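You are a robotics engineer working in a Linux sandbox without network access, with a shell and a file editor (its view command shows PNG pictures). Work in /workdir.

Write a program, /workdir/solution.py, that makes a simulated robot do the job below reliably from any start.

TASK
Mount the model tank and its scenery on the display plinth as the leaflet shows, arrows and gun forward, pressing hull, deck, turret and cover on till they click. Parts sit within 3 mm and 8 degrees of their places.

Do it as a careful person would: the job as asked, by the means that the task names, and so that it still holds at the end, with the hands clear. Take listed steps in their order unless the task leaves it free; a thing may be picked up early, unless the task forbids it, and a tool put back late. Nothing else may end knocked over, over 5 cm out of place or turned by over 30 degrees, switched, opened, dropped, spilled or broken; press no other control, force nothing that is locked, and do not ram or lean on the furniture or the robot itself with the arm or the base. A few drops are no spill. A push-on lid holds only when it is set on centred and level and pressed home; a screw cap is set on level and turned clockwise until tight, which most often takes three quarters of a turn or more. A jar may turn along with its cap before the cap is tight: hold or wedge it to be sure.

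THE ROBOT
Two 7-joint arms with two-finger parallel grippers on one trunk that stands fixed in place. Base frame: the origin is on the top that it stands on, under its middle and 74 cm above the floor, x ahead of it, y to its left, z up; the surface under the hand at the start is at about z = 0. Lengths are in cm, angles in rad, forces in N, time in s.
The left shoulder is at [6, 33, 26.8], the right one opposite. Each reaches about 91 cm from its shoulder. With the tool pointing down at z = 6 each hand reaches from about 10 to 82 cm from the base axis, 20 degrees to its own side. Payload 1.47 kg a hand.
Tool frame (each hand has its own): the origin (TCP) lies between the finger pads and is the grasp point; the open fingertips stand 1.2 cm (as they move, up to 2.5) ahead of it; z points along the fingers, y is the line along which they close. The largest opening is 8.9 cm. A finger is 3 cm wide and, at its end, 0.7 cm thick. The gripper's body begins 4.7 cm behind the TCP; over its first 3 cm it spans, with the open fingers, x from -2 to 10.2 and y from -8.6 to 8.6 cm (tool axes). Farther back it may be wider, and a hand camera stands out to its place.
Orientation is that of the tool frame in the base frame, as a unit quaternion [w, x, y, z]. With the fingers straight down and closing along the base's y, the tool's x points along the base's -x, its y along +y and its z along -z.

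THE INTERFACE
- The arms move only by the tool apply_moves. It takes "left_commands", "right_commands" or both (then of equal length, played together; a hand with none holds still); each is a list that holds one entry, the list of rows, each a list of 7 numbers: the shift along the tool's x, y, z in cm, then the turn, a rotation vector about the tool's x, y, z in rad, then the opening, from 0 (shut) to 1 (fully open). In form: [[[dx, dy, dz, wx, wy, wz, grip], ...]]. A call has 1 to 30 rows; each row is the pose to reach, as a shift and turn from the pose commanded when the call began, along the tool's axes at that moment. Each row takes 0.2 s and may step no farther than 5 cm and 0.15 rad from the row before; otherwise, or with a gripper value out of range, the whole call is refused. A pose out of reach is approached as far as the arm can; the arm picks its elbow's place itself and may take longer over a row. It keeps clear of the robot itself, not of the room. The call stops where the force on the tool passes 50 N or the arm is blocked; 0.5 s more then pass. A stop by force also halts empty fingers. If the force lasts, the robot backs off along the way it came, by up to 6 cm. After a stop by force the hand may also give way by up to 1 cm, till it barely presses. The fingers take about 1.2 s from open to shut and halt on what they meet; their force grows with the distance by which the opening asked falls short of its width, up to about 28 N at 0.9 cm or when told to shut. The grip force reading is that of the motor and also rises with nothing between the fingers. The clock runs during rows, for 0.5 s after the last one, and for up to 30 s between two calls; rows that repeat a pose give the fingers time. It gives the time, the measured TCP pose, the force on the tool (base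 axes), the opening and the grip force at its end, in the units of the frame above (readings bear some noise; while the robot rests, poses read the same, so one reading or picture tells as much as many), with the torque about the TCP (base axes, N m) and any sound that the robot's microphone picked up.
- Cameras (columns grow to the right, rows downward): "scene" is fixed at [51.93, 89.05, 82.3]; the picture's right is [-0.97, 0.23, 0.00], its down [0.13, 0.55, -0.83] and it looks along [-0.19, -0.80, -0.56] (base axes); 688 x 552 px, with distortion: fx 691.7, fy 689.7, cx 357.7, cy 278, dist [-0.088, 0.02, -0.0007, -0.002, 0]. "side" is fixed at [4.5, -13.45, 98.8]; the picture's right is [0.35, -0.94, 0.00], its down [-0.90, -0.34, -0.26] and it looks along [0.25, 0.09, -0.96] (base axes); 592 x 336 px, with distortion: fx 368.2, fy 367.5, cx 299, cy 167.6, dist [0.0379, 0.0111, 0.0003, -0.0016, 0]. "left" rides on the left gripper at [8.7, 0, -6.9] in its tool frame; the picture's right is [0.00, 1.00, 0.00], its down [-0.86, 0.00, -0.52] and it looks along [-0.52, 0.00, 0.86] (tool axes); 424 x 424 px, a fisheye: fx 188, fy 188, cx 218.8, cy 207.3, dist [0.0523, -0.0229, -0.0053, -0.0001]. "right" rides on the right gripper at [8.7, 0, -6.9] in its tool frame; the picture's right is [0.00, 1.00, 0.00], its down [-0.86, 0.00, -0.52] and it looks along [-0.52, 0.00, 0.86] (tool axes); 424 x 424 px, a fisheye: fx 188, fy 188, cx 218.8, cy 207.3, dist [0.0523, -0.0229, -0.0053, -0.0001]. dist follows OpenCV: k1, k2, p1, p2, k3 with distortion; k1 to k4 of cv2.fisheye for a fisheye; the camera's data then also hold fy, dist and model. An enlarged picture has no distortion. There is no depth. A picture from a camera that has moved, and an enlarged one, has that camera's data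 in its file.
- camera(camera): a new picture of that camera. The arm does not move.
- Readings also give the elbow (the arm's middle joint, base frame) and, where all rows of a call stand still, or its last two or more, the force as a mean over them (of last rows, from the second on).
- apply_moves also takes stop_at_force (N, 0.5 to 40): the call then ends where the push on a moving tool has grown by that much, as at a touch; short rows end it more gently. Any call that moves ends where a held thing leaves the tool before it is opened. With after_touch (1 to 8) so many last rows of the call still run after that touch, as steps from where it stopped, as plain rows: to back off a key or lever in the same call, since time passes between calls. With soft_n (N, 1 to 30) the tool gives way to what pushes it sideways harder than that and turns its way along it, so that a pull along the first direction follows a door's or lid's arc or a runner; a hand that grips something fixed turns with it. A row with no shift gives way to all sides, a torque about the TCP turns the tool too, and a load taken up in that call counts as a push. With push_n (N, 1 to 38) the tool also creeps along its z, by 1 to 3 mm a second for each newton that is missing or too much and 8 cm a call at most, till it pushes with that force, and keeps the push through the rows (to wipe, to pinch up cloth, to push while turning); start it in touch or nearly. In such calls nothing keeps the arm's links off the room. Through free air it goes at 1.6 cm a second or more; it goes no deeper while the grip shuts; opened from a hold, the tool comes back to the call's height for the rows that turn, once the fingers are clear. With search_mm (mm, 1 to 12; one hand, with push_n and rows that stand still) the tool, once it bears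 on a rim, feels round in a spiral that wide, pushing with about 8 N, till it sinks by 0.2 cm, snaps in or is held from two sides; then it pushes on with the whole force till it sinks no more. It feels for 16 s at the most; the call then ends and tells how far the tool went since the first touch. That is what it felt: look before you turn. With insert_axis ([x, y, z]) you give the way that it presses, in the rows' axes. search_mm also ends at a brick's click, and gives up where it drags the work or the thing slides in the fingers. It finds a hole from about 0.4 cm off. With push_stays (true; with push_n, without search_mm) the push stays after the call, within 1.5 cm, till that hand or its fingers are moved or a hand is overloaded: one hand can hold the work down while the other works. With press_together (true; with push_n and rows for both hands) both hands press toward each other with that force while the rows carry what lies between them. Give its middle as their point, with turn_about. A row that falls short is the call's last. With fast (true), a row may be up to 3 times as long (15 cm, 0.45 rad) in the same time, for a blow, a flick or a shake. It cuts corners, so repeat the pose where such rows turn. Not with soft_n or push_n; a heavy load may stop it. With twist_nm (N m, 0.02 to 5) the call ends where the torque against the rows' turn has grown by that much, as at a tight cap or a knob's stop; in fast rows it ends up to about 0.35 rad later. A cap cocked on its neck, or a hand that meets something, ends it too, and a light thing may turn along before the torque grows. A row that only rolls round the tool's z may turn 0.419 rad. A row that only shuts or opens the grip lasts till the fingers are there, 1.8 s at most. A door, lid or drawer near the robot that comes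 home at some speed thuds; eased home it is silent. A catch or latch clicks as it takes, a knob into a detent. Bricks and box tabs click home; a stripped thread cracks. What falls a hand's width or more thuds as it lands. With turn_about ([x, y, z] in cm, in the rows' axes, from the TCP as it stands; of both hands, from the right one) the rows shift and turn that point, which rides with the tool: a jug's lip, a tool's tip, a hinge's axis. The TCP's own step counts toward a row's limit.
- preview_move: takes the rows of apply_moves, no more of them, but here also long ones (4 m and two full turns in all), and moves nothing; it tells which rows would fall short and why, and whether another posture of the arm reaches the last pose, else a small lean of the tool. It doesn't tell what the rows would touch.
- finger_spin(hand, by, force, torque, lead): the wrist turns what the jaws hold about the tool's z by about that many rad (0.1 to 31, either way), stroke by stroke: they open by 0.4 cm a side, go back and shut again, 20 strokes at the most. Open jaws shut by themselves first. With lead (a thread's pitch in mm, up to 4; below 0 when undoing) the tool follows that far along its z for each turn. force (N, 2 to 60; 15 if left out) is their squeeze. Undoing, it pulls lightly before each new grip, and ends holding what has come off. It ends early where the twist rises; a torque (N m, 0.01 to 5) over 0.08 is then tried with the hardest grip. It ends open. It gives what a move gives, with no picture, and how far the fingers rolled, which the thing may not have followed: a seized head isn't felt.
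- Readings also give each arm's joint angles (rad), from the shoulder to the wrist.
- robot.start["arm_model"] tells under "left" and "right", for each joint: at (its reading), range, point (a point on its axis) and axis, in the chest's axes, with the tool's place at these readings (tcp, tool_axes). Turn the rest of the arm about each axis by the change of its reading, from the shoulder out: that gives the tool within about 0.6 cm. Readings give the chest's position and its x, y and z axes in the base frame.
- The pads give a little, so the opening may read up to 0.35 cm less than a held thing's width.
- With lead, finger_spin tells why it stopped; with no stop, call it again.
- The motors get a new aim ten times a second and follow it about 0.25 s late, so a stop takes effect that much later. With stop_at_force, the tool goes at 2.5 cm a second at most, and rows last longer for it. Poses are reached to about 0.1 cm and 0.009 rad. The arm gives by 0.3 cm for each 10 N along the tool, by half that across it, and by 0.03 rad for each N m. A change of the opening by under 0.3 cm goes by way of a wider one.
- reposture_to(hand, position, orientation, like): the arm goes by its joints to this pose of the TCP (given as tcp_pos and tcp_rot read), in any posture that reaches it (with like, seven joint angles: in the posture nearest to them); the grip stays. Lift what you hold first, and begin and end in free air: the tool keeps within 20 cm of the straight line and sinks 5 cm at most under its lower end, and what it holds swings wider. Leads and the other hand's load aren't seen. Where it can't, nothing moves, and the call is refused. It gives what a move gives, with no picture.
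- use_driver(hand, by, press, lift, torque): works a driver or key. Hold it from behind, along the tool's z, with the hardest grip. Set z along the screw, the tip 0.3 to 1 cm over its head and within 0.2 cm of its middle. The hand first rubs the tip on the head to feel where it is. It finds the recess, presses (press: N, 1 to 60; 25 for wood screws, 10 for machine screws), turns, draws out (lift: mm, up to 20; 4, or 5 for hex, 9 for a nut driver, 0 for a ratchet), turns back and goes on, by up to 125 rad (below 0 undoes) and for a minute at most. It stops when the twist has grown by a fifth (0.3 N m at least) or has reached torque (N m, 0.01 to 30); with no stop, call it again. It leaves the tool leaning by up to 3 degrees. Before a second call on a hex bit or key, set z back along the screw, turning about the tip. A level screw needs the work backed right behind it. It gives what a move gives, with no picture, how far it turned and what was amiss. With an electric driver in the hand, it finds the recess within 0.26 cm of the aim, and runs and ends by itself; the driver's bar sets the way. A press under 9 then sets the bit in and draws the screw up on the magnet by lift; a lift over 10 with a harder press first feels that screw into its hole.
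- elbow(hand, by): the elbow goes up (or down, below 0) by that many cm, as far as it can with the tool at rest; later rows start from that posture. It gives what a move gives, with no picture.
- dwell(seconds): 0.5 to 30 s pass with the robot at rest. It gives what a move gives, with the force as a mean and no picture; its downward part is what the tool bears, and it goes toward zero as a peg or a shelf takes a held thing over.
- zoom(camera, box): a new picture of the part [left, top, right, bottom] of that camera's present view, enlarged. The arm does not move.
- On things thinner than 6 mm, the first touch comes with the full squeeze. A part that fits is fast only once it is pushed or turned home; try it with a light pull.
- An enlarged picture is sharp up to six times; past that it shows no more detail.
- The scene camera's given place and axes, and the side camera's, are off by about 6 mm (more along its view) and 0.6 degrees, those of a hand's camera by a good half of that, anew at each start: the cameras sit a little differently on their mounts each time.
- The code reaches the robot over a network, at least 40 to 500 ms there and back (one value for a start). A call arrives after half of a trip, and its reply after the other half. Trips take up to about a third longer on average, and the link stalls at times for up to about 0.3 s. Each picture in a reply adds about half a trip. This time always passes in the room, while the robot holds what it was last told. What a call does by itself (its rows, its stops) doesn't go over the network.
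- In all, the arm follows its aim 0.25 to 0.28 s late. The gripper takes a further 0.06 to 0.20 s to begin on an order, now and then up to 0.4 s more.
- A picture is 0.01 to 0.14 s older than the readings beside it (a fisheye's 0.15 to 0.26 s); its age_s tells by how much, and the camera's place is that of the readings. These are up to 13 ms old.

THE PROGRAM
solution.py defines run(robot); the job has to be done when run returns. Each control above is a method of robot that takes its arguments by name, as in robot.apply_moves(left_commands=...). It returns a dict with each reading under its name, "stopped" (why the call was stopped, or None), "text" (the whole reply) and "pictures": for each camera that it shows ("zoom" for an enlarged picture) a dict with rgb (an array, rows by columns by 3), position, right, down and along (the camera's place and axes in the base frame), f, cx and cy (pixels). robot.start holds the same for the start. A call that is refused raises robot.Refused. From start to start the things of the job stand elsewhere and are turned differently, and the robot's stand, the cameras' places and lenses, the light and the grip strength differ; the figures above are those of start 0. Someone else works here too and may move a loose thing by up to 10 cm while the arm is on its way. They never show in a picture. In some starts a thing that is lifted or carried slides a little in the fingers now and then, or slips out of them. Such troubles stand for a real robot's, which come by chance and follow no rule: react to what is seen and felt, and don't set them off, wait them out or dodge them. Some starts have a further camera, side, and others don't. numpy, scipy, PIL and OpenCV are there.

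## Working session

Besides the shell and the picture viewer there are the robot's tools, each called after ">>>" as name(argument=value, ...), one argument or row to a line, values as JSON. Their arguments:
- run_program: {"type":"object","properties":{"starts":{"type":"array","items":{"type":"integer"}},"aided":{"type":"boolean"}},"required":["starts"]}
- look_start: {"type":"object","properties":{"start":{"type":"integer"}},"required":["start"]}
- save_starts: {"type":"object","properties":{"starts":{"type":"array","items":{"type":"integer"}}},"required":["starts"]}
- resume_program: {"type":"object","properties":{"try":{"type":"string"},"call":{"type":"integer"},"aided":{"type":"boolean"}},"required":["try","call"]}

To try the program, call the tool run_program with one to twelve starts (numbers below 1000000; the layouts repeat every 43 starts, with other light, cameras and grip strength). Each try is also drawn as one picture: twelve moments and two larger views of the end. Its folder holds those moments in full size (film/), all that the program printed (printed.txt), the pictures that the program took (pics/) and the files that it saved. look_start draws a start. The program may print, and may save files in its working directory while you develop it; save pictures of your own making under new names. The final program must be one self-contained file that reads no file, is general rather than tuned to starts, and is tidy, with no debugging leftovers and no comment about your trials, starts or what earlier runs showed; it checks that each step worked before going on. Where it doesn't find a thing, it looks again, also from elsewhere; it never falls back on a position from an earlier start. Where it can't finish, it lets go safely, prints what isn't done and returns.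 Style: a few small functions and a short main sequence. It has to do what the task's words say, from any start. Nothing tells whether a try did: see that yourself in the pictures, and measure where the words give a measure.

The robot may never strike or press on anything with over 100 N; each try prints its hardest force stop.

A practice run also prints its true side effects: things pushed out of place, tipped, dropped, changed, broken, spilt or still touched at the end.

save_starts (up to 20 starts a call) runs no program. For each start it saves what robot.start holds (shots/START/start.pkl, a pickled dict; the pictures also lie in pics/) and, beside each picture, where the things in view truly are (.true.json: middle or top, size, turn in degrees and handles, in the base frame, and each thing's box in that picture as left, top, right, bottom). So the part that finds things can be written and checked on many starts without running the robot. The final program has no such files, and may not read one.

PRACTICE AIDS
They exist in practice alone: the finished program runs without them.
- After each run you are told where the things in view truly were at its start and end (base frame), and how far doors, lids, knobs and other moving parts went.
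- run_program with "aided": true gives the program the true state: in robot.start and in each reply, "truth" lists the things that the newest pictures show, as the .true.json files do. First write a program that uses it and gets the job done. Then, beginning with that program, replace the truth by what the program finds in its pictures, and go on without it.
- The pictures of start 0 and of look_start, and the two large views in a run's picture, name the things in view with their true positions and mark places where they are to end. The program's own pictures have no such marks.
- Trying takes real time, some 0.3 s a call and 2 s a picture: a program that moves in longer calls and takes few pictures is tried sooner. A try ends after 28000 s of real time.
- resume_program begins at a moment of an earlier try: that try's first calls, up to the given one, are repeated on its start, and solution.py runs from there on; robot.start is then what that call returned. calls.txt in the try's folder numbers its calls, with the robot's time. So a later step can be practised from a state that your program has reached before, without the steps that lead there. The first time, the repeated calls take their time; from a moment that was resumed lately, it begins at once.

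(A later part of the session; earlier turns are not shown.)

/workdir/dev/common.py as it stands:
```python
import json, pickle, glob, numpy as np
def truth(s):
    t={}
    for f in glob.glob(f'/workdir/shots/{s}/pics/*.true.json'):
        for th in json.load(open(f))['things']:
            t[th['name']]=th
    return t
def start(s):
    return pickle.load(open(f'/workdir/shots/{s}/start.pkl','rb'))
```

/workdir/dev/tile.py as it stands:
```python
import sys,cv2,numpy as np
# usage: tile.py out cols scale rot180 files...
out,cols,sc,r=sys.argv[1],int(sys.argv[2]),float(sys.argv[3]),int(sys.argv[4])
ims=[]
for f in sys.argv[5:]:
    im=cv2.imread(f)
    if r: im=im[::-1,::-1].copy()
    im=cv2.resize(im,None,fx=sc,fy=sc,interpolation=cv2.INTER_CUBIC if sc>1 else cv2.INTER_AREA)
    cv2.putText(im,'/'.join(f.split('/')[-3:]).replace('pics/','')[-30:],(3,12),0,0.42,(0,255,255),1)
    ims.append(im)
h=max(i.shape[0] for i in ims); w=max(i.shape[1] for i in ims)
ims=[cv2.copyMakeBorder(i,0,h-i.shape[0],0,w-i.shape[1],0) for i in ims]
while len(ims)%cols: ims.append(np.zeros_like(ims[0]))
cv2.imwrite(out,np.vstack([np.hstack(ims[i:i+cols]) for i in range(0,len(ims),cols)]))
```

View /workdir/dev/t.png

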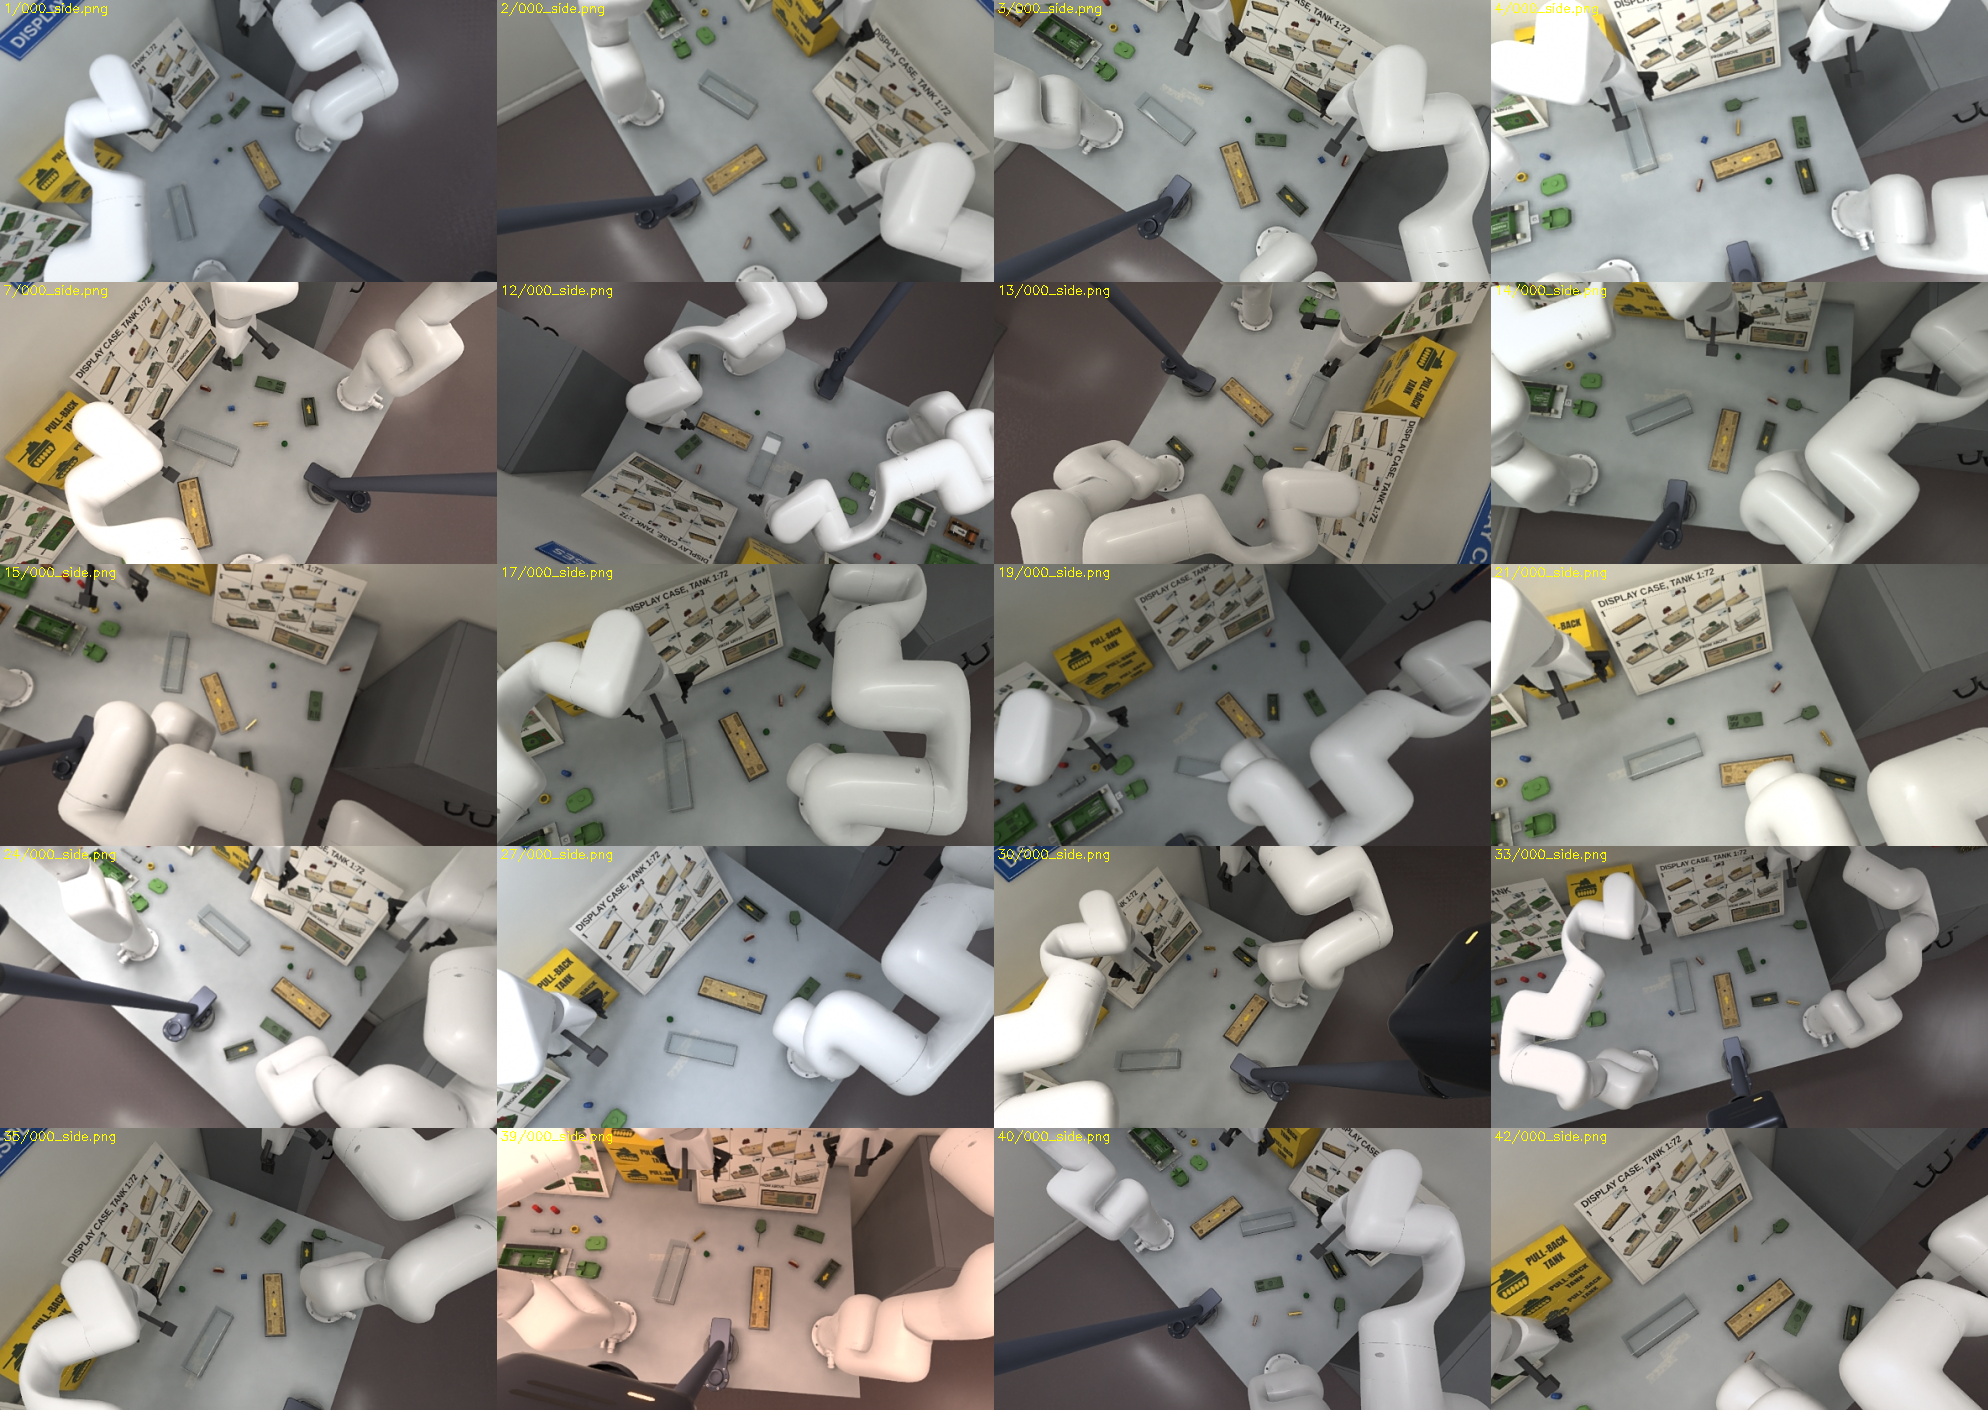

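```bash
cd /workdir; cat > dev/s2.py <<'EOF'
import sys; sys.path.insert(0,'dev')
from common import *
N={'display plinth':'pl','miniature brick wall':'wall','name plate':'plate','miniature fir tree':'tree','miniature oil drums':'drums','tracked lower hull':'hull','model deck':'deck','model turret':'tur','clear display cover':'cov'}
for s in range(43):
    t=truth(s); d=start(s); o=f'{s:2d} '
    def rr(c): return '%2.0f/%2.0f'%(np.hypot(c[0]-6,c[1]+33),np.hypot(c[0]-6,c[1]-33))
    p=t['display plinth']; a=np.radians(p['yaw']); u=np.array([np.cos(a),np.sin(a),0])
    o+='front '+rr(p['centre']-7*u)+' rear '+rr(p['centre']+8*u)+' '
    for n,k in N.items(): o+=k+' '+rr(t[n]['centre'])+' '
    print(o, t['toy tank carton']['centre'][:2])
for s in range(6):
    d=start(s)
    for h in ('left','right'):
        p=d['pictures'][h]; print(s,h,np.round(p['position']-d[h+'_tcp_pos'],2),p['right'],p['along'],p['cx'],p['cy'],p['dist'])
EOF
python3 dev/s2.py
```

```text
 0 front 36/56 rear 25/49 pl 31/52 wall 49/38 plate 47/53 tree 50/58 drums 33/38 hull 15/52 deck 17/63 tur 38/71 cov 46/25  [67.0, 29.1]
 1 front 24/50 rear 25/41 pl 24/45 wall 37/71 plate 41/80 tree 33/48 drums 40/43 hull 19/68 deck 32/66 tur 42/59 cov 59/26  [67.0, 29.1]
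 2 front 38/39 rear 33/34 pl 35/36 wall 13/54 plate 41/59 tree 48/64 drums 36/57 hull 20/58 deck 33/64 tur 31/50 cov 60/27  [67.0, 29.5]
 3 front 18/51 rear 33/41 pl 25/46 wall 34/78 plate 56/35 tree 41/46 drums 30/70 hull 15/64 deck 33/54 tur 41/65 cov 53/20  [62.0, 29.5]
 4 front 38/41 rear 28/55 pl 33/47 wall 44/33 plate 41/53 tree 25/48 drums 47/45 hull 16/58 deck 27/65 tur 45/61 cov 65/39  [67.0, 29.5]
 5 front 27/51 rear 42/48 pl 34/49 wall 50/45 plate 22/65 tree 42/67 drums 60/49 hull 16/60 deck 31/68 tur 41/77 cov 59/24  [67.0, 29.5]
 6 front 38/42 rear 33/35 pl 35/38 wall 47/36 plate 40/48 tree 53/38 drums 39/80 hull 36/58 deck 31/72 tur 19/47 cov 58/28  [67.0, 29.5]
 7 front 67/18 rear 61/31 pl 64/24 wall 50/59 plate 33/45 tree 30/40 drums 41/51 hull 17/53 deck 28/59 tur 42/71 cov 52/40  [67.0, 29.5]
 8 front 40/39 rear 27/52 pl 34/45 wall 62/43 plate 54/47 tree 57/33 drums 58/53 hull 30/63 deck 41/53 tur 34/75 cov 48/34  [67.0, 29.5]
 9 front 27/40 rear 32/45 pl 29/41 wall 45/43 plate 24/53 tree 42/37 drums 31/52 hull 23/64 deck 47/57 tur 39/71 cov 51/31  [67.0, 29.5]
10 front 45/44 rear 39/33 pl 42/39 wall 34/51 plate 27/58 tree 22/62 drums 44/56 hull 50/83 deck 37/62 tur 38/77 cov 62/37  [67.0, 29.5]
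11 front 33/46 rear 34/34 pl 33/40 wall 30/75 plate 47/33 tree 50/41 drums 38/53 hull 22/63 deck 44/62 tur 41/77 cov 59/34  [67.0, 29.5]
12 front 30/58 rear 27/72 pl 27/65 wall 43/75 plate 35/83 tree 21/53 drums 40/35 hull 17/80 deck 37/78 tur 25/79 cov 38/51  [67.0, 9.5]
13 front 39/38 rear 38/29 pl 38/33 wall 37/75 plate 47/52 tree 33/45 drums 55/27 hull  9/57 deck 23/61 tur 31/52 cov 56/38  [62.0, 29.5]
14 front 31/50 rear 24/44 pl 27/47 wall 31/66 plate 44/81 tree 49/63 drums 42/76 hull 20/60 deck 48/90 tur 29/74 cov 48/31  [67.0, 19.5]
15 front 27/64 rear 16/70 pl 21/67 wall 58/109 plate 21/78 tree 41/85 drums 36/85 hull 15/80 deck 42/98 tur 31/97 cov 35/53  [67.0, -0.5]
16 front 28/49 rear 24/43 pl 25/46 wall 36/53 plate 42/57 tree 31/56 drums 30/61 hull 19/59 deck 29/69 tur 40/75 cov 48/31  [67.0, 29.1]
17 front 34/63 rear 20/57 pl 27/59 wall 33/78 plate 35/84 tree 26/67 drums 44/72 hull 28/86 deck 46/95 tur 17/80 cov 41/42  [67.0, 9.5]
18 front 39/51 rear 32/41 pl 35/46 wall 40/63 plate 36/70 tree 51/53 drums 36/81 hull 15/65 deck 21/56 tur 29/75 cov 48/32  [67.0, 24.5]
19 front 15/72 rear 30/75 pl 22/73 wall 54/107 plate 39/65 tree 43/85 drums 49/104 hull 24/84 deck 32/96 tur 47/108 cov 20/52  [67.0, -10.5]
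20 front 37/38 rear 25/52 pl 31/45 wall 39/65 plate 34/63 tree 21/67 drums 45/69 hull 16/55 deck 42/53 tur 47/82 cov 54/42  [67.0, 29.1]
21 front 16/73 rear 20/59 pl 16/67 wall 39/86 plate 27/88 tree 42/59 drums 46/92 hull 19/84 deck 30/73 tur 31/85 cov 36/50  [67.0, 9.5]
22 front 42/36 rear 31/49 pl 37/42 wall 46/55 plate 29/42 tree 66/45 drums 38/66 hull 14/60 deck 24/69 tur 41/77 cov 61/26  [67.0, 29.5]
23 front 27/46 rear 40/32 pl 33/40 wall 44/62 plate 34/52 tree 47/51 drums 24/43 hull 20/66 deck 31/60 tur 33/71 cov 55/25  [67.0, 24.5]
24 front 26/52 rear 19/66 pl 21/58 wall 32/59 plate 41/51 tree 34/52 drums 55/15 hull 17/51 deck 13/55 tur 37/76 cov 52/29  [57.0, 29.5]
25 front 15/51 rear 24/52 pl 18/51 wall 20/62 plate 47/61 tree 37/48 drums 38/59 hull 16/74 deck 39/68 tur 34/77 cov 46/42  [67.0, 19.5]
26 front 37/45 rear 28/59 pl 32/51 wall 21/57 plate 12/55 tree 36/61 drums 44/40 hull 25/68 deck 25/45 tur 44/63 cov 60/26  [67.0, 29.5]
27 front 23/72 rear 36/73 pl 29/72 wall 41/92 plate 29/94 tree 42/62 drums 34/85 hull 50/102 deck 19/82 tur 41/101 cov 31/54  [67.0, -0.5]
28 front 27/45 rear 40/47 pl 33/45 wall 50/44 plate 21/46 tree 49/55 drums 43/36 hull 15/66 deck 22/69 tur 40/71 cov 60/34  [67.0, 29.5]
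29 front 38/44 rear 28/57 pl 33/50 wall 35/38 plate 60/46 tree 16/56 drums 42/68 hull 20/67 deck 29/72 tur 39/61 cov 50/29  [67.0, 29.5]
30 front 25/43 rear 11/57 pl 18/49 wall 28/65 plate 36/75 tree 21/52 drums 41/71 hull 22/74 deck 10/69 tur 24/81 cov 54/33  [62.0, 19.5]
31 front 45/48 rear 39/36 pl 42/42 wall 27/59 plate 40/54 tree 58/47 drums 48/61 hull 15/66 deck 28/46 tur 34/64 cov 56/27  [67.0, 29.5]
32 front 40/54 rear 32/66 pl 36/59 wall 41/35 plate 53/53 tree 29/43 drums 34/46 hull 28/73 deck 15/53 tur 51/87 cov 59/33  [67.0, 29.5]
33 front 38/42 rear 32/35 pl 35/38 wall 50/44 plate 12/59 tree 30/58 drums 54/22 hull 22/50 deck 35/54 tur 38/77 cov 52/32  [67.0, 29.5]
34 front 33/41 rear 44/45 pl 38/42 wall 38/71 plate 31/55 tree 65/44 drums 43/56 hull 15/66 deck 25/64 tur 20/51 cov 54/40  [67.0, 29.5]
35 front 18/54 rear 18/68 pl 16/61 wall 36/71 plate 43/90 tree 46/67 drums 27/69 hull 17/80 deck 30/87 tur 24/89 cov 38/49  [67.0, 9.5]
36 front 29/38 rear 38/38 pl 33/37 wall 33/51 plate 44/52 tree 42/45 drums 32/56 hull 15/66 deck 25/58 tur 43/62 cov 62/36  [67.0, 29.5]
37 front 35/36 rear 42/44 pl 38/39 wall 43/28 plate 32/51 tree 38/59 drums 30/46 hull 18/52 deck 42/64 tur 27/75 cov 56/31  [67.0, 29.5]
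38 front 32/45 rear 44/33 pl 37/39 wall 32/38 plate 40/53 tree 34/52 drums 39/61 hull 27/63 deck 17/64 tur 31/76 cov 51/50  [67.0, 24.5]
39 front 23/44 rear 29/48 pl 25/45 wall 26/58 plate 54/37 tree 48/35 drums 40/45 hull 20/68 deck 35/68 tur 41/53 cov 54/22  [62.0, 29.5]
40 front 62/29 rear 58/16 pl 60/23 wall 19/48 plate 20/57 tree 27/58 drums 40/53 hull 41/65 deck 30/45 tur 28/71 cov 53/41  [67.0, 29.5]
41 front 34/33 rear 40/36 pl 36/33 wall 36/69 plate 25/62 tree 20/67 drums 14/52 hull 41/49 deck 21/49 tur 26/75 cov 53/23  [62.0, 24.5]
42 front 24/77 rear 31/91 pl 27/84 wall 15/71 plate 50/100 tree 33/86 drums 36/90 hull 31/97 deck 25/88 tur 49/106 cov 37/68  [67.0, -10.5]
0 left [-8.65 -0.16  6.94] [-2.0e-04  1.0e+00  2.1e-03] [ 0.5172  0.0019 -0.8558] 218.8 207.3 [ 0.0523 -0.0229 -0.0053 -0.0001]
0 right [-8.74 -0.04  6.91] [-9.0e-04  1.0e+00  2.7e-03] [ 0.5171  0.0027 -0.8559] 218.8 207.3 [ 0.0523 -0.0229 -0.0053 -0.0001]
1 left [-8.65  0.13  6.93] [0.     1.     0.0029] [ 0.5171  0.0025 -0.8559] 218.8 207.3 [ 0.0523 -0.0229 -0.0053 -0.0001]
1 right [-8.63  0.02  6.91] [4.e-04 1.e+00 3.e-03] [ 0.5171  0.0023 -0.856 ] 218.8 207.3 [ 0.0523 -0.0229 -0.0053 -0.0001]
2 left [-8.78  0.11  6.93] [-0.0012  1.     -0.001 ] [ 5.182e-01 -1.000e-04 -8.553e-01] 218.8 207.3 [ 0.0523 -0.0229 -0.0053 -0.0001]
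2 right [-8.64  0.03  6.9 ] [-1.8e-03  1.0e+00 -8.0e-04] [ 5.185e-01  3.000e-04 -8.551e-01] 218.8 207.3 [ 0.0523 -0.0229 -0.0053 -0.0001]
3 left [-8.57 -0.04  6.89] [ 2.1e-03  1.0e+00 -3.0e-04] [ 0.5175 -0.0014 -0.8557] 218.8 207.3 [ 0.0523 -0.0229 -0.0053 -0.0001]
3 right [-8.68 -0.01  6.91] [ 0.0023  1.     -0.0015] [ 0.5185 -0.0025 -0.8551] 218.8 207.3 [ 0.0523 -0.0229 -0.0053 -0.0001]
4 left [-8.57 -0.06  6.93] [0.0015 1.     0.0012] [ 5.169e-01  3.000e-04 -8.560e-01] 218.8 207.3 [ 0.0523 -0.0229 -0.0053 -0.0001]
4 right [-8.68 -0.05  6.9 ] [0.0012 1.     0.001 ] [ 5.168e-01  2.000e-04 -8.561e-01] 218.8 207.3 [ 0.0523 -0.0229 -0.0053 -0.0001]
5 left [-8.53  0.02  6.96] [-1.e-04  1.e+00 -1.e-04] [ 0.5168 -0.     -0.8561] 218.8 207.3 [ 0.0523 -0.0229 -0.0053 -0.0001]
5 right [-8.67 -0.07  6.9 ] [-3.e-04  1.e+00 -2.e-04] [ 0.5175 -0.     -0.8556] 218.8 207.3 [ 0.0523 -0.0229 -0.0053 -0.0001]
```

```bash
cd /workdir; cat > dev/motion.py <<'EOF'
import numpy as np, cv2, pickle, time
from scipy.spatial.transform import Rotation as Rot
def rot(q): return Rot.from_quat([q[1],q[2],q[3],q[0]])
def quat(R): x,y,z,w=R.as_quat(); return [float(w),float(x),float(y),float(z)]
def down(yaw): return Rot.from_euler('z',yaw)*rot([0,0,1,0])
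def fk(m,q):
    R=np.eye(3); t=np.array([0,0,26.8]); P=[];A=[]
    for p,a,d in zip(m['point'],m['axis'],np.array(q)-m['at']):
        P.append(R@p+t); A.append(R@a)
        r=cv2.Rodrigues(np.array(a,float)*d)[0]
        t=t+R@(p-r@p); R=R@r
    return R@m['tcp']+t, R@np.array(m['tool_axes']).T, np.array(P), np.array(A)
def ik(m,p,R,q,w=np.ones(7)):
    q=np.array(q,float); lo,hi=np.array(m['range']).T
    for i in range(100):
        t,r,P,A=fk(m,q)
        e=np.r_[(p-t)/30,cv2.Rodrigues(R.as_matrix()@r.T)[0].ravel()]
        if np.linalg.norm(e)<1e-4: return q
        J=np.vstack([np.cross(A,t-P).T/30,A.T])*w
        d=w*(J.T@np.linalg.solve(J@J.T+1e-4*np.eye(6),e))
        q=q+d/max(1,np.abs(d).max()/0.4)
        q[6]=(q[6]+np.pi)%(2*np.pi)-np.pi
        q[:6]=np.clip(q[:6],lo[:6]+.03,hi[:6]-.03)
    return None
def project(pic,X):
    d=(np.atleast_2d(X)-pic['position'])@np.array([pic['right'],pic['down'],pic['along']]).T
    x=d[:,:2]/d[:,2:]
    if pic.get('model')=='fisheye':
        r=np.hypot(d[:,0],d[:,1])+1e-9; th=np.arctan2(r,d[:,2]); k=pic['dist']
        x=d[:,:2]*(th*(1+k[0]*th**2+k[1]*th**4+k[2]*th**6+k[3]*th**8)/r)[:,None]
    elif pic.get('model')=='radial':
        r2=(x**2).sum(1,keepdims=True); k=pic['dist']; x=x*(1+k[0]*r2+k[1]*r2**2)
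    return x*[pic['f'],pic.get('fy',pic['f'])]+[pic['cx'],pic['cy']]
class Arm:
    def __init__(s,robot,side):
        s.r=robot; s.side=side; s.g=1.0; s.m=robot.start['arm_model'][side]; s.take(robot.start)
        s.pic=pic=robot.start['pictures'][side]
        s.mp=s.R.inv().apply(pic['position']-s.p); s.ma=s.R.inv().apply([pic['right'],pic['down'],pic['along']])
    def take(s,o):
        s.last=o; s.p=np.array(o[s.side+'_tcp_pos']); s.R=rot(o[s.side+'_tcp_rot']); s.q=np.array(o[s.side+'_joint angles']); return o
    def rows(s,p,R,step=4.5,hold=0):
        p=s.p if p is None else np.array(p,float); R=s.R if R is None else R
        d=s.R.inv().apply(p-s.p); w=(s.R.inv()*R).as_rotvec()
        n=int(max(1,np.ceil(np.linalg.norm(d)/step),np.ceil(np.linalg.norm(w)/0.14)))
        return {s.side+'_commands':[[[float(x) for x in [*(d*min(1,i/n)),*(w*min(1,i/n)),s.g]] for i in range(1,n+1+hold)]]}
    def go(s,p=None,R=None,g=None,step=4.5,hold=0,**kw):
        if g is not None: s.g=g
        return s.take(s.r.apply_moves(**s.rows(p,R,step,hold),**kw))
    def jump(s,p,R):
        sg=1 if s.side=='right' else -1
        az=np.arctan2(p[1]+33*sg,p[0]-6)
        q=ik(s.m,np.array(p,float),R,[sg*az,-.3,0,2,0,1.2,0],np.array([1,1,.1,1,.1,1,3]))
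        print('ik',None if q is None else q.round(2))
        kw={} if q is None else dict(like=[float(x) for x in np.clip(q,-3.0,3.13)])
        o=s.take(s.r.reposture_to(hand=s.side,position=[float(x) for x in p],orientation=quat(R),**kw))
        print('got',s.q,o['time_s'],s.p-p,o['stopped']); return o
    def view(s):
        a=s.R.apply(s.ma)
        return dict(s.pic,position=s.p+s.R.apply(s.mp),right=a[0],down=a[1],along=a[2])
    def zoom(s,pts,pad=4):
        uv=project(s.view(),pts); c=(uv.min(0)+uv.max(0))/2; h=(uv.max(0)-uv.min(0)).max()/2+pad
        o=s.r.zoom(camera=s.side,box=[int(x) for x in np.clip([*(c-h),*(c+h)],0,423)])
        return dict(o['pictures']['zoom'],tcp=s.p,quat=quat(s.R),q=s.q,hand=s.side,truth=o.get('truth'),width=s.last[s.side+'_width'])
def corners(th):
    R=Rot.from_euler('z',th['yaw'],degrees=True)
    return R.apply(np.array([[i,j,k] for i in(-.5,.5) for j in (-.5,.5) for k in (-.5,.5)])*th['size'])+th['centre']
EOF
(cat dev/motion.py; cat <<'EOF'
def run(robot):
    L=Arm(robot,'left'); R=Arm(robot,'right')
    T={t['name']:t for t in robot.start['truth']}
    L.jump([20,60,35],down(1+np.pi))
    print(R.jump([35,-33,20],down(np.pi))['text'])
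    for p,y in [((22,-28,2),np.pi),((22,-28,2),1),((8,-18.5,2),-np.pi/2),((8,-18.5,2),np.pi/2),((10,0,2),np.pi),((10,0,2),1),((40,35,3),np.pi+1)]:
        t=time.time()
        o=robot.preview_move(**R.rows(p,down(y)))
        print(p,y,{k:v for k,v in o.items() if k not in('truth',)},time.time()-t)
    pics=[]
    for n in ['display plinth','miniature brick wall','name plate','miniature oil drums','model turret','miniature fir tree']:
        th=T[n]
        for k in range(4):
            yaw=np.radians(th['yaw'])+k*np.pi/2
            u=np.array([np.cos(yaw),np.sin(yaw),0])
            c=np.array([*th['centre'][:2],0])
            if c[0]>40 and u[0]<-.6: continue
            for off,z in ((6,14),) if n=='display plinth' else ((-1,6.5),(7,6.5)):
                p=c+off*u+[0,0,z]
                if p[0]>50: continue
                try:
                    if off!=7: R.go([*R.p[:2],16]); R.jump([*p[:2],16],down(yaw))
                    R.go(p,down(yaw),hold=1)
                    pics.append(dict(R.zoom(corners(th)),name=n,th=th))
                    print(n,k,off,R.R.inv().apply(pics[-1]['position']-R.p).round(2),R.R.inv().apply(pics[-1]['along']).round(4),pics[-1]['f'])
                except robot.Refused as e: print('refused',e)
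    pickle.dump(pics,open('close0.pkl','wb'))
EOF
) > solution.py
```

```text
(no output)
```

>>> run_program(
  starts=[0],
  aided=true,
)

```text
start 0: the program ran to its end; ended at 161 s after 119 calls; force stops 0; side effects: none; picture: runs/006_start0/film.png
truly, at the start (base frame, cm): display plinth middle [29.6, -13.4, 1.2], turned -180.0 degrees; miniature brick wall middle [33.8, 7.0, 1.2], turned -139.0 degrees; name plate middle [43.3, -4.6, 1.0], turned -153.0 degrees; miniature fir tree middle [48.4, -7.3, 2.1], turned 88.0 degrees; miniature oil drums middle [19.9, -2.7, 0.9], turned -32.0 degrees; tracked lower hull middle [8.2, -18.5, 0.9], turned 90.0 degrees; model deck middle [22.1, -27.9, 0.5], turned -56.0 degrees; model turret middle [43.6, -27.7, 0.7], turned 40.0 degrees; clear display cover middle [18.4, 11.4, 2.9], turned -53.0 degrees; display case leaflet middle [64.4, -8.6, 13.3], turned -89.0 degrees; toy tank carton middle [67.0, 29.1, 15.0], turned -92.0 degrees
truly, at the end (base frame, cm): display plinth middle [29.6, -13.4, 1.2], turned -180.0 degrees; miniature brick wall middle [34.2, 7.6, 1.2], turned -138.0 degrees; name plate middle [43.3, -4.6, 1.0], turned -153.0 degrees; miniature fir tree middle [48.4, -7.3, 2.1], turned 88.0 degrees; miniature oil drums middle [19.9, -2.7, 0.9], turned -32.0 degrees; tracked lower hull middle [8.2, -18.5, 0.9], turned 90.0 degrees; model deck middle [22.1, -27.9, 0.5], turned -56.0 degrees; model turret middle [43.6, -27.7, 0.7], turned 40.0 degrees; clear display cover middle [26.1, 8.0, 2.9], turned -42.0 degrees; display case leaflet middle [64.4, -8.6, 13.3], turned -89.0 degrees; toy tank chassis middle [28.5, 62.5, 3.0], turned -90.0 degrees; toy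 turret middle [27.0, 45.1, 1.0], turned -95.0 degrees; turret roof middle [36.6, 45.1, 0.8], turned -84.0 degrees; toy tank carton middle [67.0, 29.5, 5.0], turned -89.0 degrees; toy tank carton middle [67.0, 29.1, 15.0], turned -92.0 degrees; commander figure middle [45.0, 46.0, 1.7], turned -90.0 degrees
157  0.0027  0.8568] 1581.7
miniature oil drums 0 7 [ 8.73 -0.04 -6.91] [-0.5169  0.0009  0.8561] 1581.7
ik [ 1.14 -0.41  0.    2.65  0.    0.91 -3.01]
got [ 1.15  -0.415 -0.003  2.649 -0.007  0.906 -3.   ] 99.0 [-0.01008074 -0.0019519   0.05      ] None
miniature oil drums 1 -1 [ 8.74  0.03 -6.91] [-5.193e-01  7.000e-04  8.547e-01] 1581.7
miniature oil drums 1 7 [ 8.75  0.06 -6.93] [-0.5192  0.0011  0.8547] 1581.7
ik [ 1.12 -0.38 -0.    2.62 -0.    0.9   1.67]
got [ 1.059 -0.38   0.051  2.625  0.021  0.895  1.653] 109.2 [ 0.0119519  -0.01008074 -0.02      ] None
miniature oil drums 2 -1 [ 8.63  0.03 -6.9 ] [-0.5187 -0.0015  0.8549] 1581.7
miniature oil drums 2 7 [ 8.65  0.06 -6.9 ] [-0.5183 -0.0017  0.8553] 1581.7
ik [ 1.14 -0.34 -0.    2.59 -0.    0.89  0.12]
got [ 1.175 -0.337 -0.035  2.588 -0.017  0.89   0.14 ] 116.1 [0.01008074 0.0319519  0.01      ] None
miniature oil drums 3 -1 [ 8.58 -0.04 -6.92] [-0.5153 -0.0018  0.857 ] 1581.7
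miniature oil drums 3 7 [ 8.6  -0.02 -6.9 ] [-0.5171 -0.0016  0.8559] 1581.7
ik [ 0.12 -0.24  0.01  2.5   0.    0.88  2.57]
got [ 0.133 -0.236 -0.01   2.498  0.005  0.881  2.566] 123.8 [ 0.00604444 -0.01721239 -0.05      ] None
model turret 0 -1 [ 8.73  0.01 -6.89] [-0.5197  0.0014  0.8544] 633.4
model turret 0 7 [ 8.77  0.03 -6.88] [-0.5194  0.0015  0.8545] 330.6
ik [ 0.17 -0.23 -0.01  2.49 -0.    0.88 -2.1 ]
got [ 0.23  -0.229 -0.066  2.491 -0.016  0.878 -2.089] 134.1 [-0.01721239  0.05395556  0.        ] None
model turret 3 -1 [ 8.67 -0.1  -6.92] [-0.5153  0.0015  0.857 ] 495.8
model turret 3 7 [ 8.69 -0.1  -6.86] [-0.5176  0.0033  0.8557] 310.8
ik [ 0.49  0.14  0.04  2.07 -0.01  0.93  2.14]
got [ 0.463  0.145  0.068  2.07  -0.014  0.927  2.145] 144.0 [ 0.0448995  -0.02060917 -0.03      ] None
miniature fir tree 0 -1 [ 8.72  0.08 -6.91] [-5.204e-01  5.000e-04  8.539e-01] 1230.9
miniature fir tree 0 7 [ 8.76  0.07 -6.92] [-5.193e-01 -8.000e-04  8.546e-01] 1318.1
ik [ 0.58  0.18 -0.02  2.03  0.    0.94 -0.98]
got [ 0.559  0.176  0.003  2.03   0.     0.935 -0.972] 152.6 [-0.0248995   0.02060917  0.03      ] None
miniature fir tree 2 -1 [ 8.65 -0.04 -6.94] [-5.156e-01  1.000e-04  8.569e-01] 1235.7
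miniature fir tree 2 7 [ 8.66 -0.06 -6.87] [-0.516   0.      0.8566] 1299.2
ik [ 0.6   0.14 -0.05  2.08  0.01  0.92 -2.56]
got [ 5.550e-01  1.360e-01  2.000e-03  2.082e+00 -5.000e-03  9.230e-01
 -2.548e+00] 159.4 [ 0.03939083 -0.0048995  -0.04      ] None
miniature fir tree 3 -1 [ 8.74 -0.03 -6.96] [-0.5171  0.0015  0.856 ] 1252.9
```

```bash
cd /workdir; head -75 runs/006_start0/printed.txt | cut -c1-900; ls runs/006_start0; python3 dev/tile.py dev/t.png 4 1.15 0 $(ls runs/006_start0/pics/*zoom.png | head -12);  python3 dev/tile.py dev/t2.png 5 0.9 0 $(ls runs/006_start0/pics/*zoom.png | tail -n +13)
```

```text
ik [-1.09 -0.59  0.    2.22  0.    1.51 -0.09]
got [-1.056 -0.585 -0.026  2.218 -0.016  1.51  -0.075] 3.5 [-0.04  0.05  0.  ] None
ik [-0.   -0.61  0.    2.67 -0.    1.09 -0.  ]
got [-0.021 -0.609  0.019  2.667  0.01   1.086 -0.01 ] 7.3 [ 0.   -0.02 -0.06] None
time_s: 7.3
left_tcp_pos: [20.01, 60.04, 35.0]
left_tcp_rot: [0.0, 0.878, 0.479, -0.001]
left_force: [-0.6, 0.4, 0.2]
left_torque: [0.0, -0.02, 0.03]
left_width: 8.89
left_finger_force: 0.0
left_joint angles: [-1.054, -0.585, -0.026, 2.218, -0.017, 1.51, -0.077]
left_elbow: [0.09, 22.87, 53.97]
right_tcp_pos: [35.0, -33.02, 19.94]
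right_tcp_rot: [0.001, 1.0, 0.0, -0.001]
right_force: [0.2, 1.1, -1.0]
right_torque: [0.03, 0.01, 0.02]
right_width: 8.87
right_finger_force: 0.1
right_joint angles: [-0.021, -0.609, 0.019, 2.667, 0.01, 1.086, -0.01]
right_elbow: [-6.52, -32.69, 54.06]
chest position: [-0.0, -0.0, 26.8]
chest axes: [[1.0, 0.0, 0.0], [0.0, 1.0, 0.0], [0.0, 0.0, 1.0]]
(22, -28, 2) 3.141592653589793 {'stopped': None, 'text': "right hand would fall short: row 6 (row 6: the arm would meet the robot's body; short by 1.9 cm and 0.0 rad; another posture of the arm reaches the last pose)", 'right hand would fall short': "row 6 (row 6: the arm would meet the robot's body; short by 1.9 cm and 0.0 rad; another posture of the arm reaches the last pose)", 'pictures': {}} 0.6563746929168701
(22, -28, 2) 1 {'stopped': None, 'text': 'right hand would fall short: row 16 (row 16: joint 4, 7 at its end (1 is at the shoulder); short by 1.4 cm and 0.14 rad; another posture of the arm reaches the last pose)', 'right hand would fall short': 'row 16 (row 16: joint 4, 7 at its end (1 is at the shoulder); short by 1.4 cm and 0.14 rad; another posture of the arm reaches the last pose)', 'pictures': {}} 0.3219611644744873
(8, -18.5, 2) -1.5707963267948966 {'stopped': None, 'text': 'right hand would fall short: row 8, 9, 10, 11, 12 (row 8: joint 2, 4 at its end (1 is at the shoulder); short by 1.1 cm and 0.052 rad; another posture of the arm reaches the last pose)', 'right hand would fall short': 'row 8, 9, 10, 11, 12 (row 8: joint 2, 4 at its end (1 is at the shoulder); short by 1.1 cm and 0.052 rad; another posture of the arm reaches the last pose)', 'pictures': {}} 0.33506178855895996
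(8, -18.5, 2) 1.5707963267948966 {'stopped': None, 'text': "right hand would fall short: row 8, 9, 10, 11, 12 (row 8: the arm would meet the robot's body; short by 2.5 cm and 0.105 rad; no clear posture reaches the last pose from here; it does with the tool turned by [-0.262, 0.0, 0.0] rad about the base axes)", 'right hand would fall short': "row 8, 9, 10, 11, 12 (row 8: the arm would meet the robot's body; short by 2.5 cm and 0.105 rad; no clear posture reaches the last pose from here; it does with the tool turned by [-0.262, 0.0, 0.0] rad about the base axes)", 'pictures': {}} 0.31029224395751953
(10, 0, 2) 3.141592653589793 {'stopped': None, 'text': 'every row is in reach', 'every row is in reach': '', 'pictures': {}} 0.14223051071166992
(10, 0, 2) 1 {'stopped': None, 'text': "right hand would fall short: row 16 (row 16: the arm would meet the robot's body; short by 1.3 cm and 0.07 rad; no clear posture reaches the last pose from here)", 'right hand would fall short': "row 16 (row 16: the arm would meet the robot's body; short by 1.3 cm and 0.07 rad; no clear posture reaches the last pose from here)", 'pictures': {}} 0.5264966487884521
(40, 35, 3) 4.141592653589793 {'stopped': None, 'text': 'right hand would fall short: row 16 (row 16: the arm is stretched; short by 3.9 cm and 0.052 rad; no clear posture reaches the last pose from here; it does with the tool turned by [0.506, 0.105, 0.0] rad about the base axes)', 'right hand would fall short': 'row 16 (row 16: the arm is stretched; short by 3.9 cm and 0.052 rad; no clear posture reaches the last pose from here; it does with the tool turned by [0.506, 0.105, 0.0] rad about the base axes)', 'pictures': {}} 0.5425729751586914
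ik [ 0.85 -0.67 -0.01  2.82 -0.01  0.99  0.84]
got [ 0.838 -0.672  0.005  2.822  0.     0.993  0.843] 10.6 [-0.03  0.02  0.06] None
display plinth 0 6 [ 8.6   0.07 -6.9 ] [-0.5165 -0.0028  0.8563] 238.8
ik [ 0.51 -0.63  0.01  2.8   0.01  0.97 -1.05]
got [ 0.515 -0.634  0.009  2.803  0.005  0.969 -1.049] 15.5 [-0.02  0.   -0.01] None
display plinth 1 6 [ 8.63 -0.04 -6.91] [-5.140e-01 -6.000e-04  8.578e-01] 224.6
ik [ 0.59 -0.3  -0.    2.55 -0.    0.89 -2.56]
got [ 0.606 -0.291 -0.021  2.546 -0.009  0.89  -2.55 ] 20.0 [ 0.02 -0.02 -0.03] None
display plinth 2 6 [ 8.73 -0.05 -6.92] [-0.5163  0.0019  0.8563] 237.1
ik [ 0.83 -0.32  0.    2.57 -0.    0.89  2.4 ]
got [ 0.75  -0.323  0.077  2.576  0.026  0.888  2.374] 28.3 [-0.03 -0.05 -0.01] None
display plinth 3 6 [ 8.72  0.09 -6.93] [-5.187e-01  2.000e-04  8.550e-01] 224.7
ik [ 0.95  0.16  0.01  2.05 -0.    0.93  0.24]
got [ 0.853  0.168  0.11   2.04  -0.023  0.939  0.262] 33.5 [0.02529042 0.02394097 0.02      ] None
miniature brick wall 0 -1 [ 8.59 -0.05 -6.91] [-0.5168 -0.0012  0.8561] 1288.6
miniature brick wall 0 7 [ 8.63 -0.01 -6.92] [-0.5169 -0.0018  0.856 ] 985.5
ik [ 1.01  0.14 -0.03  2.07  0.    0.93 -1.31]
got [ 0.96   0.143  0.023  2.072  0.     0.93  -1.304] 40.5 [ 0.03605903 -0.00470958 -0.01      ] None
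miniature brick wall 1 -1 [ 8.67 -0.06 -6.93] [-0.5144  0.0028  0.8577] 1409.1
miniature brick wall 1 7 [ 8.7  -0.06 -6.9 ] [-0.5162  0.0014  0.8565] 955.7
ik [ 1.02  0.1  -0.05  2.12  0.01  0.92 -2.89]
got [ 0.932  0.106  0.038  2.119 -0.005  0.922 -2.883] 47.2 [-0.05529042  0.01605903  0.        ] None
miniature brick wall 2 -1 [ 8.73 -0.   -6.9 ] [-0.5183  0.002   0.8552] 1312.6
miniature brick wall 2 7 [ 8.74  0.01 -6.92] [-0.519   0.0022  0.8548] 970.4
ik [ 0.91  0.13  0.03  2.09 -0.01  0.92  1.8 ]
got [ 9.370e-01  1.260e-01  5.000e-03  2.094e+00 -2.000e-03  9.220e-01
  1.799e+00] 57.6 [-0.01605903  0.03470958  0.02      ] None
miniature brick wall 3 -1 [ 8.63  0.07 -6.91] [-5.185e-01 -6.000e-04  8.550e-01] 1412.3
miniature brick wall 3 7 [ 8.68  0.07 -6.88] [-0.5188 -0.0013  0.8549] 942.9
ik [ 0.69  0.08 -0.02  2.15  0.    0.91 -1.37]
got [ 0.55   0.082  0.122  2.152 -0.009  0.906 -1.367] 66.6 [-0.0460095  -0.06100652 -0.04      ] None
name plate 1 -1 [ 8.69 -0.08 -6.94] [-0.5147  0.002   0.8574] 1152.4
name plate 1 7 [ 8.68 -0.06 -6.9 ] [-0.5171  0.0013  0.8559] 774.4
ik [ 0.7   0.05 -0.05  2.19  0.    0.9  -2.96]
got [ 0.44   0.044  0.216  2.196 -0.016  0.899 -2.946] 73.1 [-0.02899348 -0.0060095   0.04      ] None
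name plate 2 -1 [ 8.74 -0.03 -6.91] [-0.5186  0.002   0.8551] 1167.3
name plate 2 7 [ 8.74 -0.   -6.96] [-0.5183  0.0023  0.8552] 778.2
ik [ 0.6   0.07  0.03  2.16 -0.    0.91  1.73]
got [ 0.705  0.073 -0.077  2.161  0.005  0.908  1.723] 83.3 [ 0.0260095   0.00100652 -0.02      ] None
name plate 3 -1 [ 8.64  0.07 -6.94] [-5.185e-01 -3.000e-04  8.551e-01] 1152.4
name plate 3 7 [ 8.69  0.06 -6.94] [-5.176e-01 -8.000e-04  8.556e-01] 780.2
ik [ 1.17 -0.37  0.    2.62  0.    0.9  -1.41]
got [ 1.157 -0.374  0.014  2.62   0.007  0.894 -1.422] 92.3 [-0.0419519  -0.03991926 -0.04      ] None
miniature oil drums 0 -1 [ 8.71 -0.08 -6.92] [-0.5157  0.0027  0.8568] 1581.7
miniature oil drums 0 7 [ 8.73 -0.04 -6.91] [-0.5169  0.0009  0.8561] 1581.7
calls.txt
close0.pkl
film
film.png
pics
printed.txt
solution.py
```

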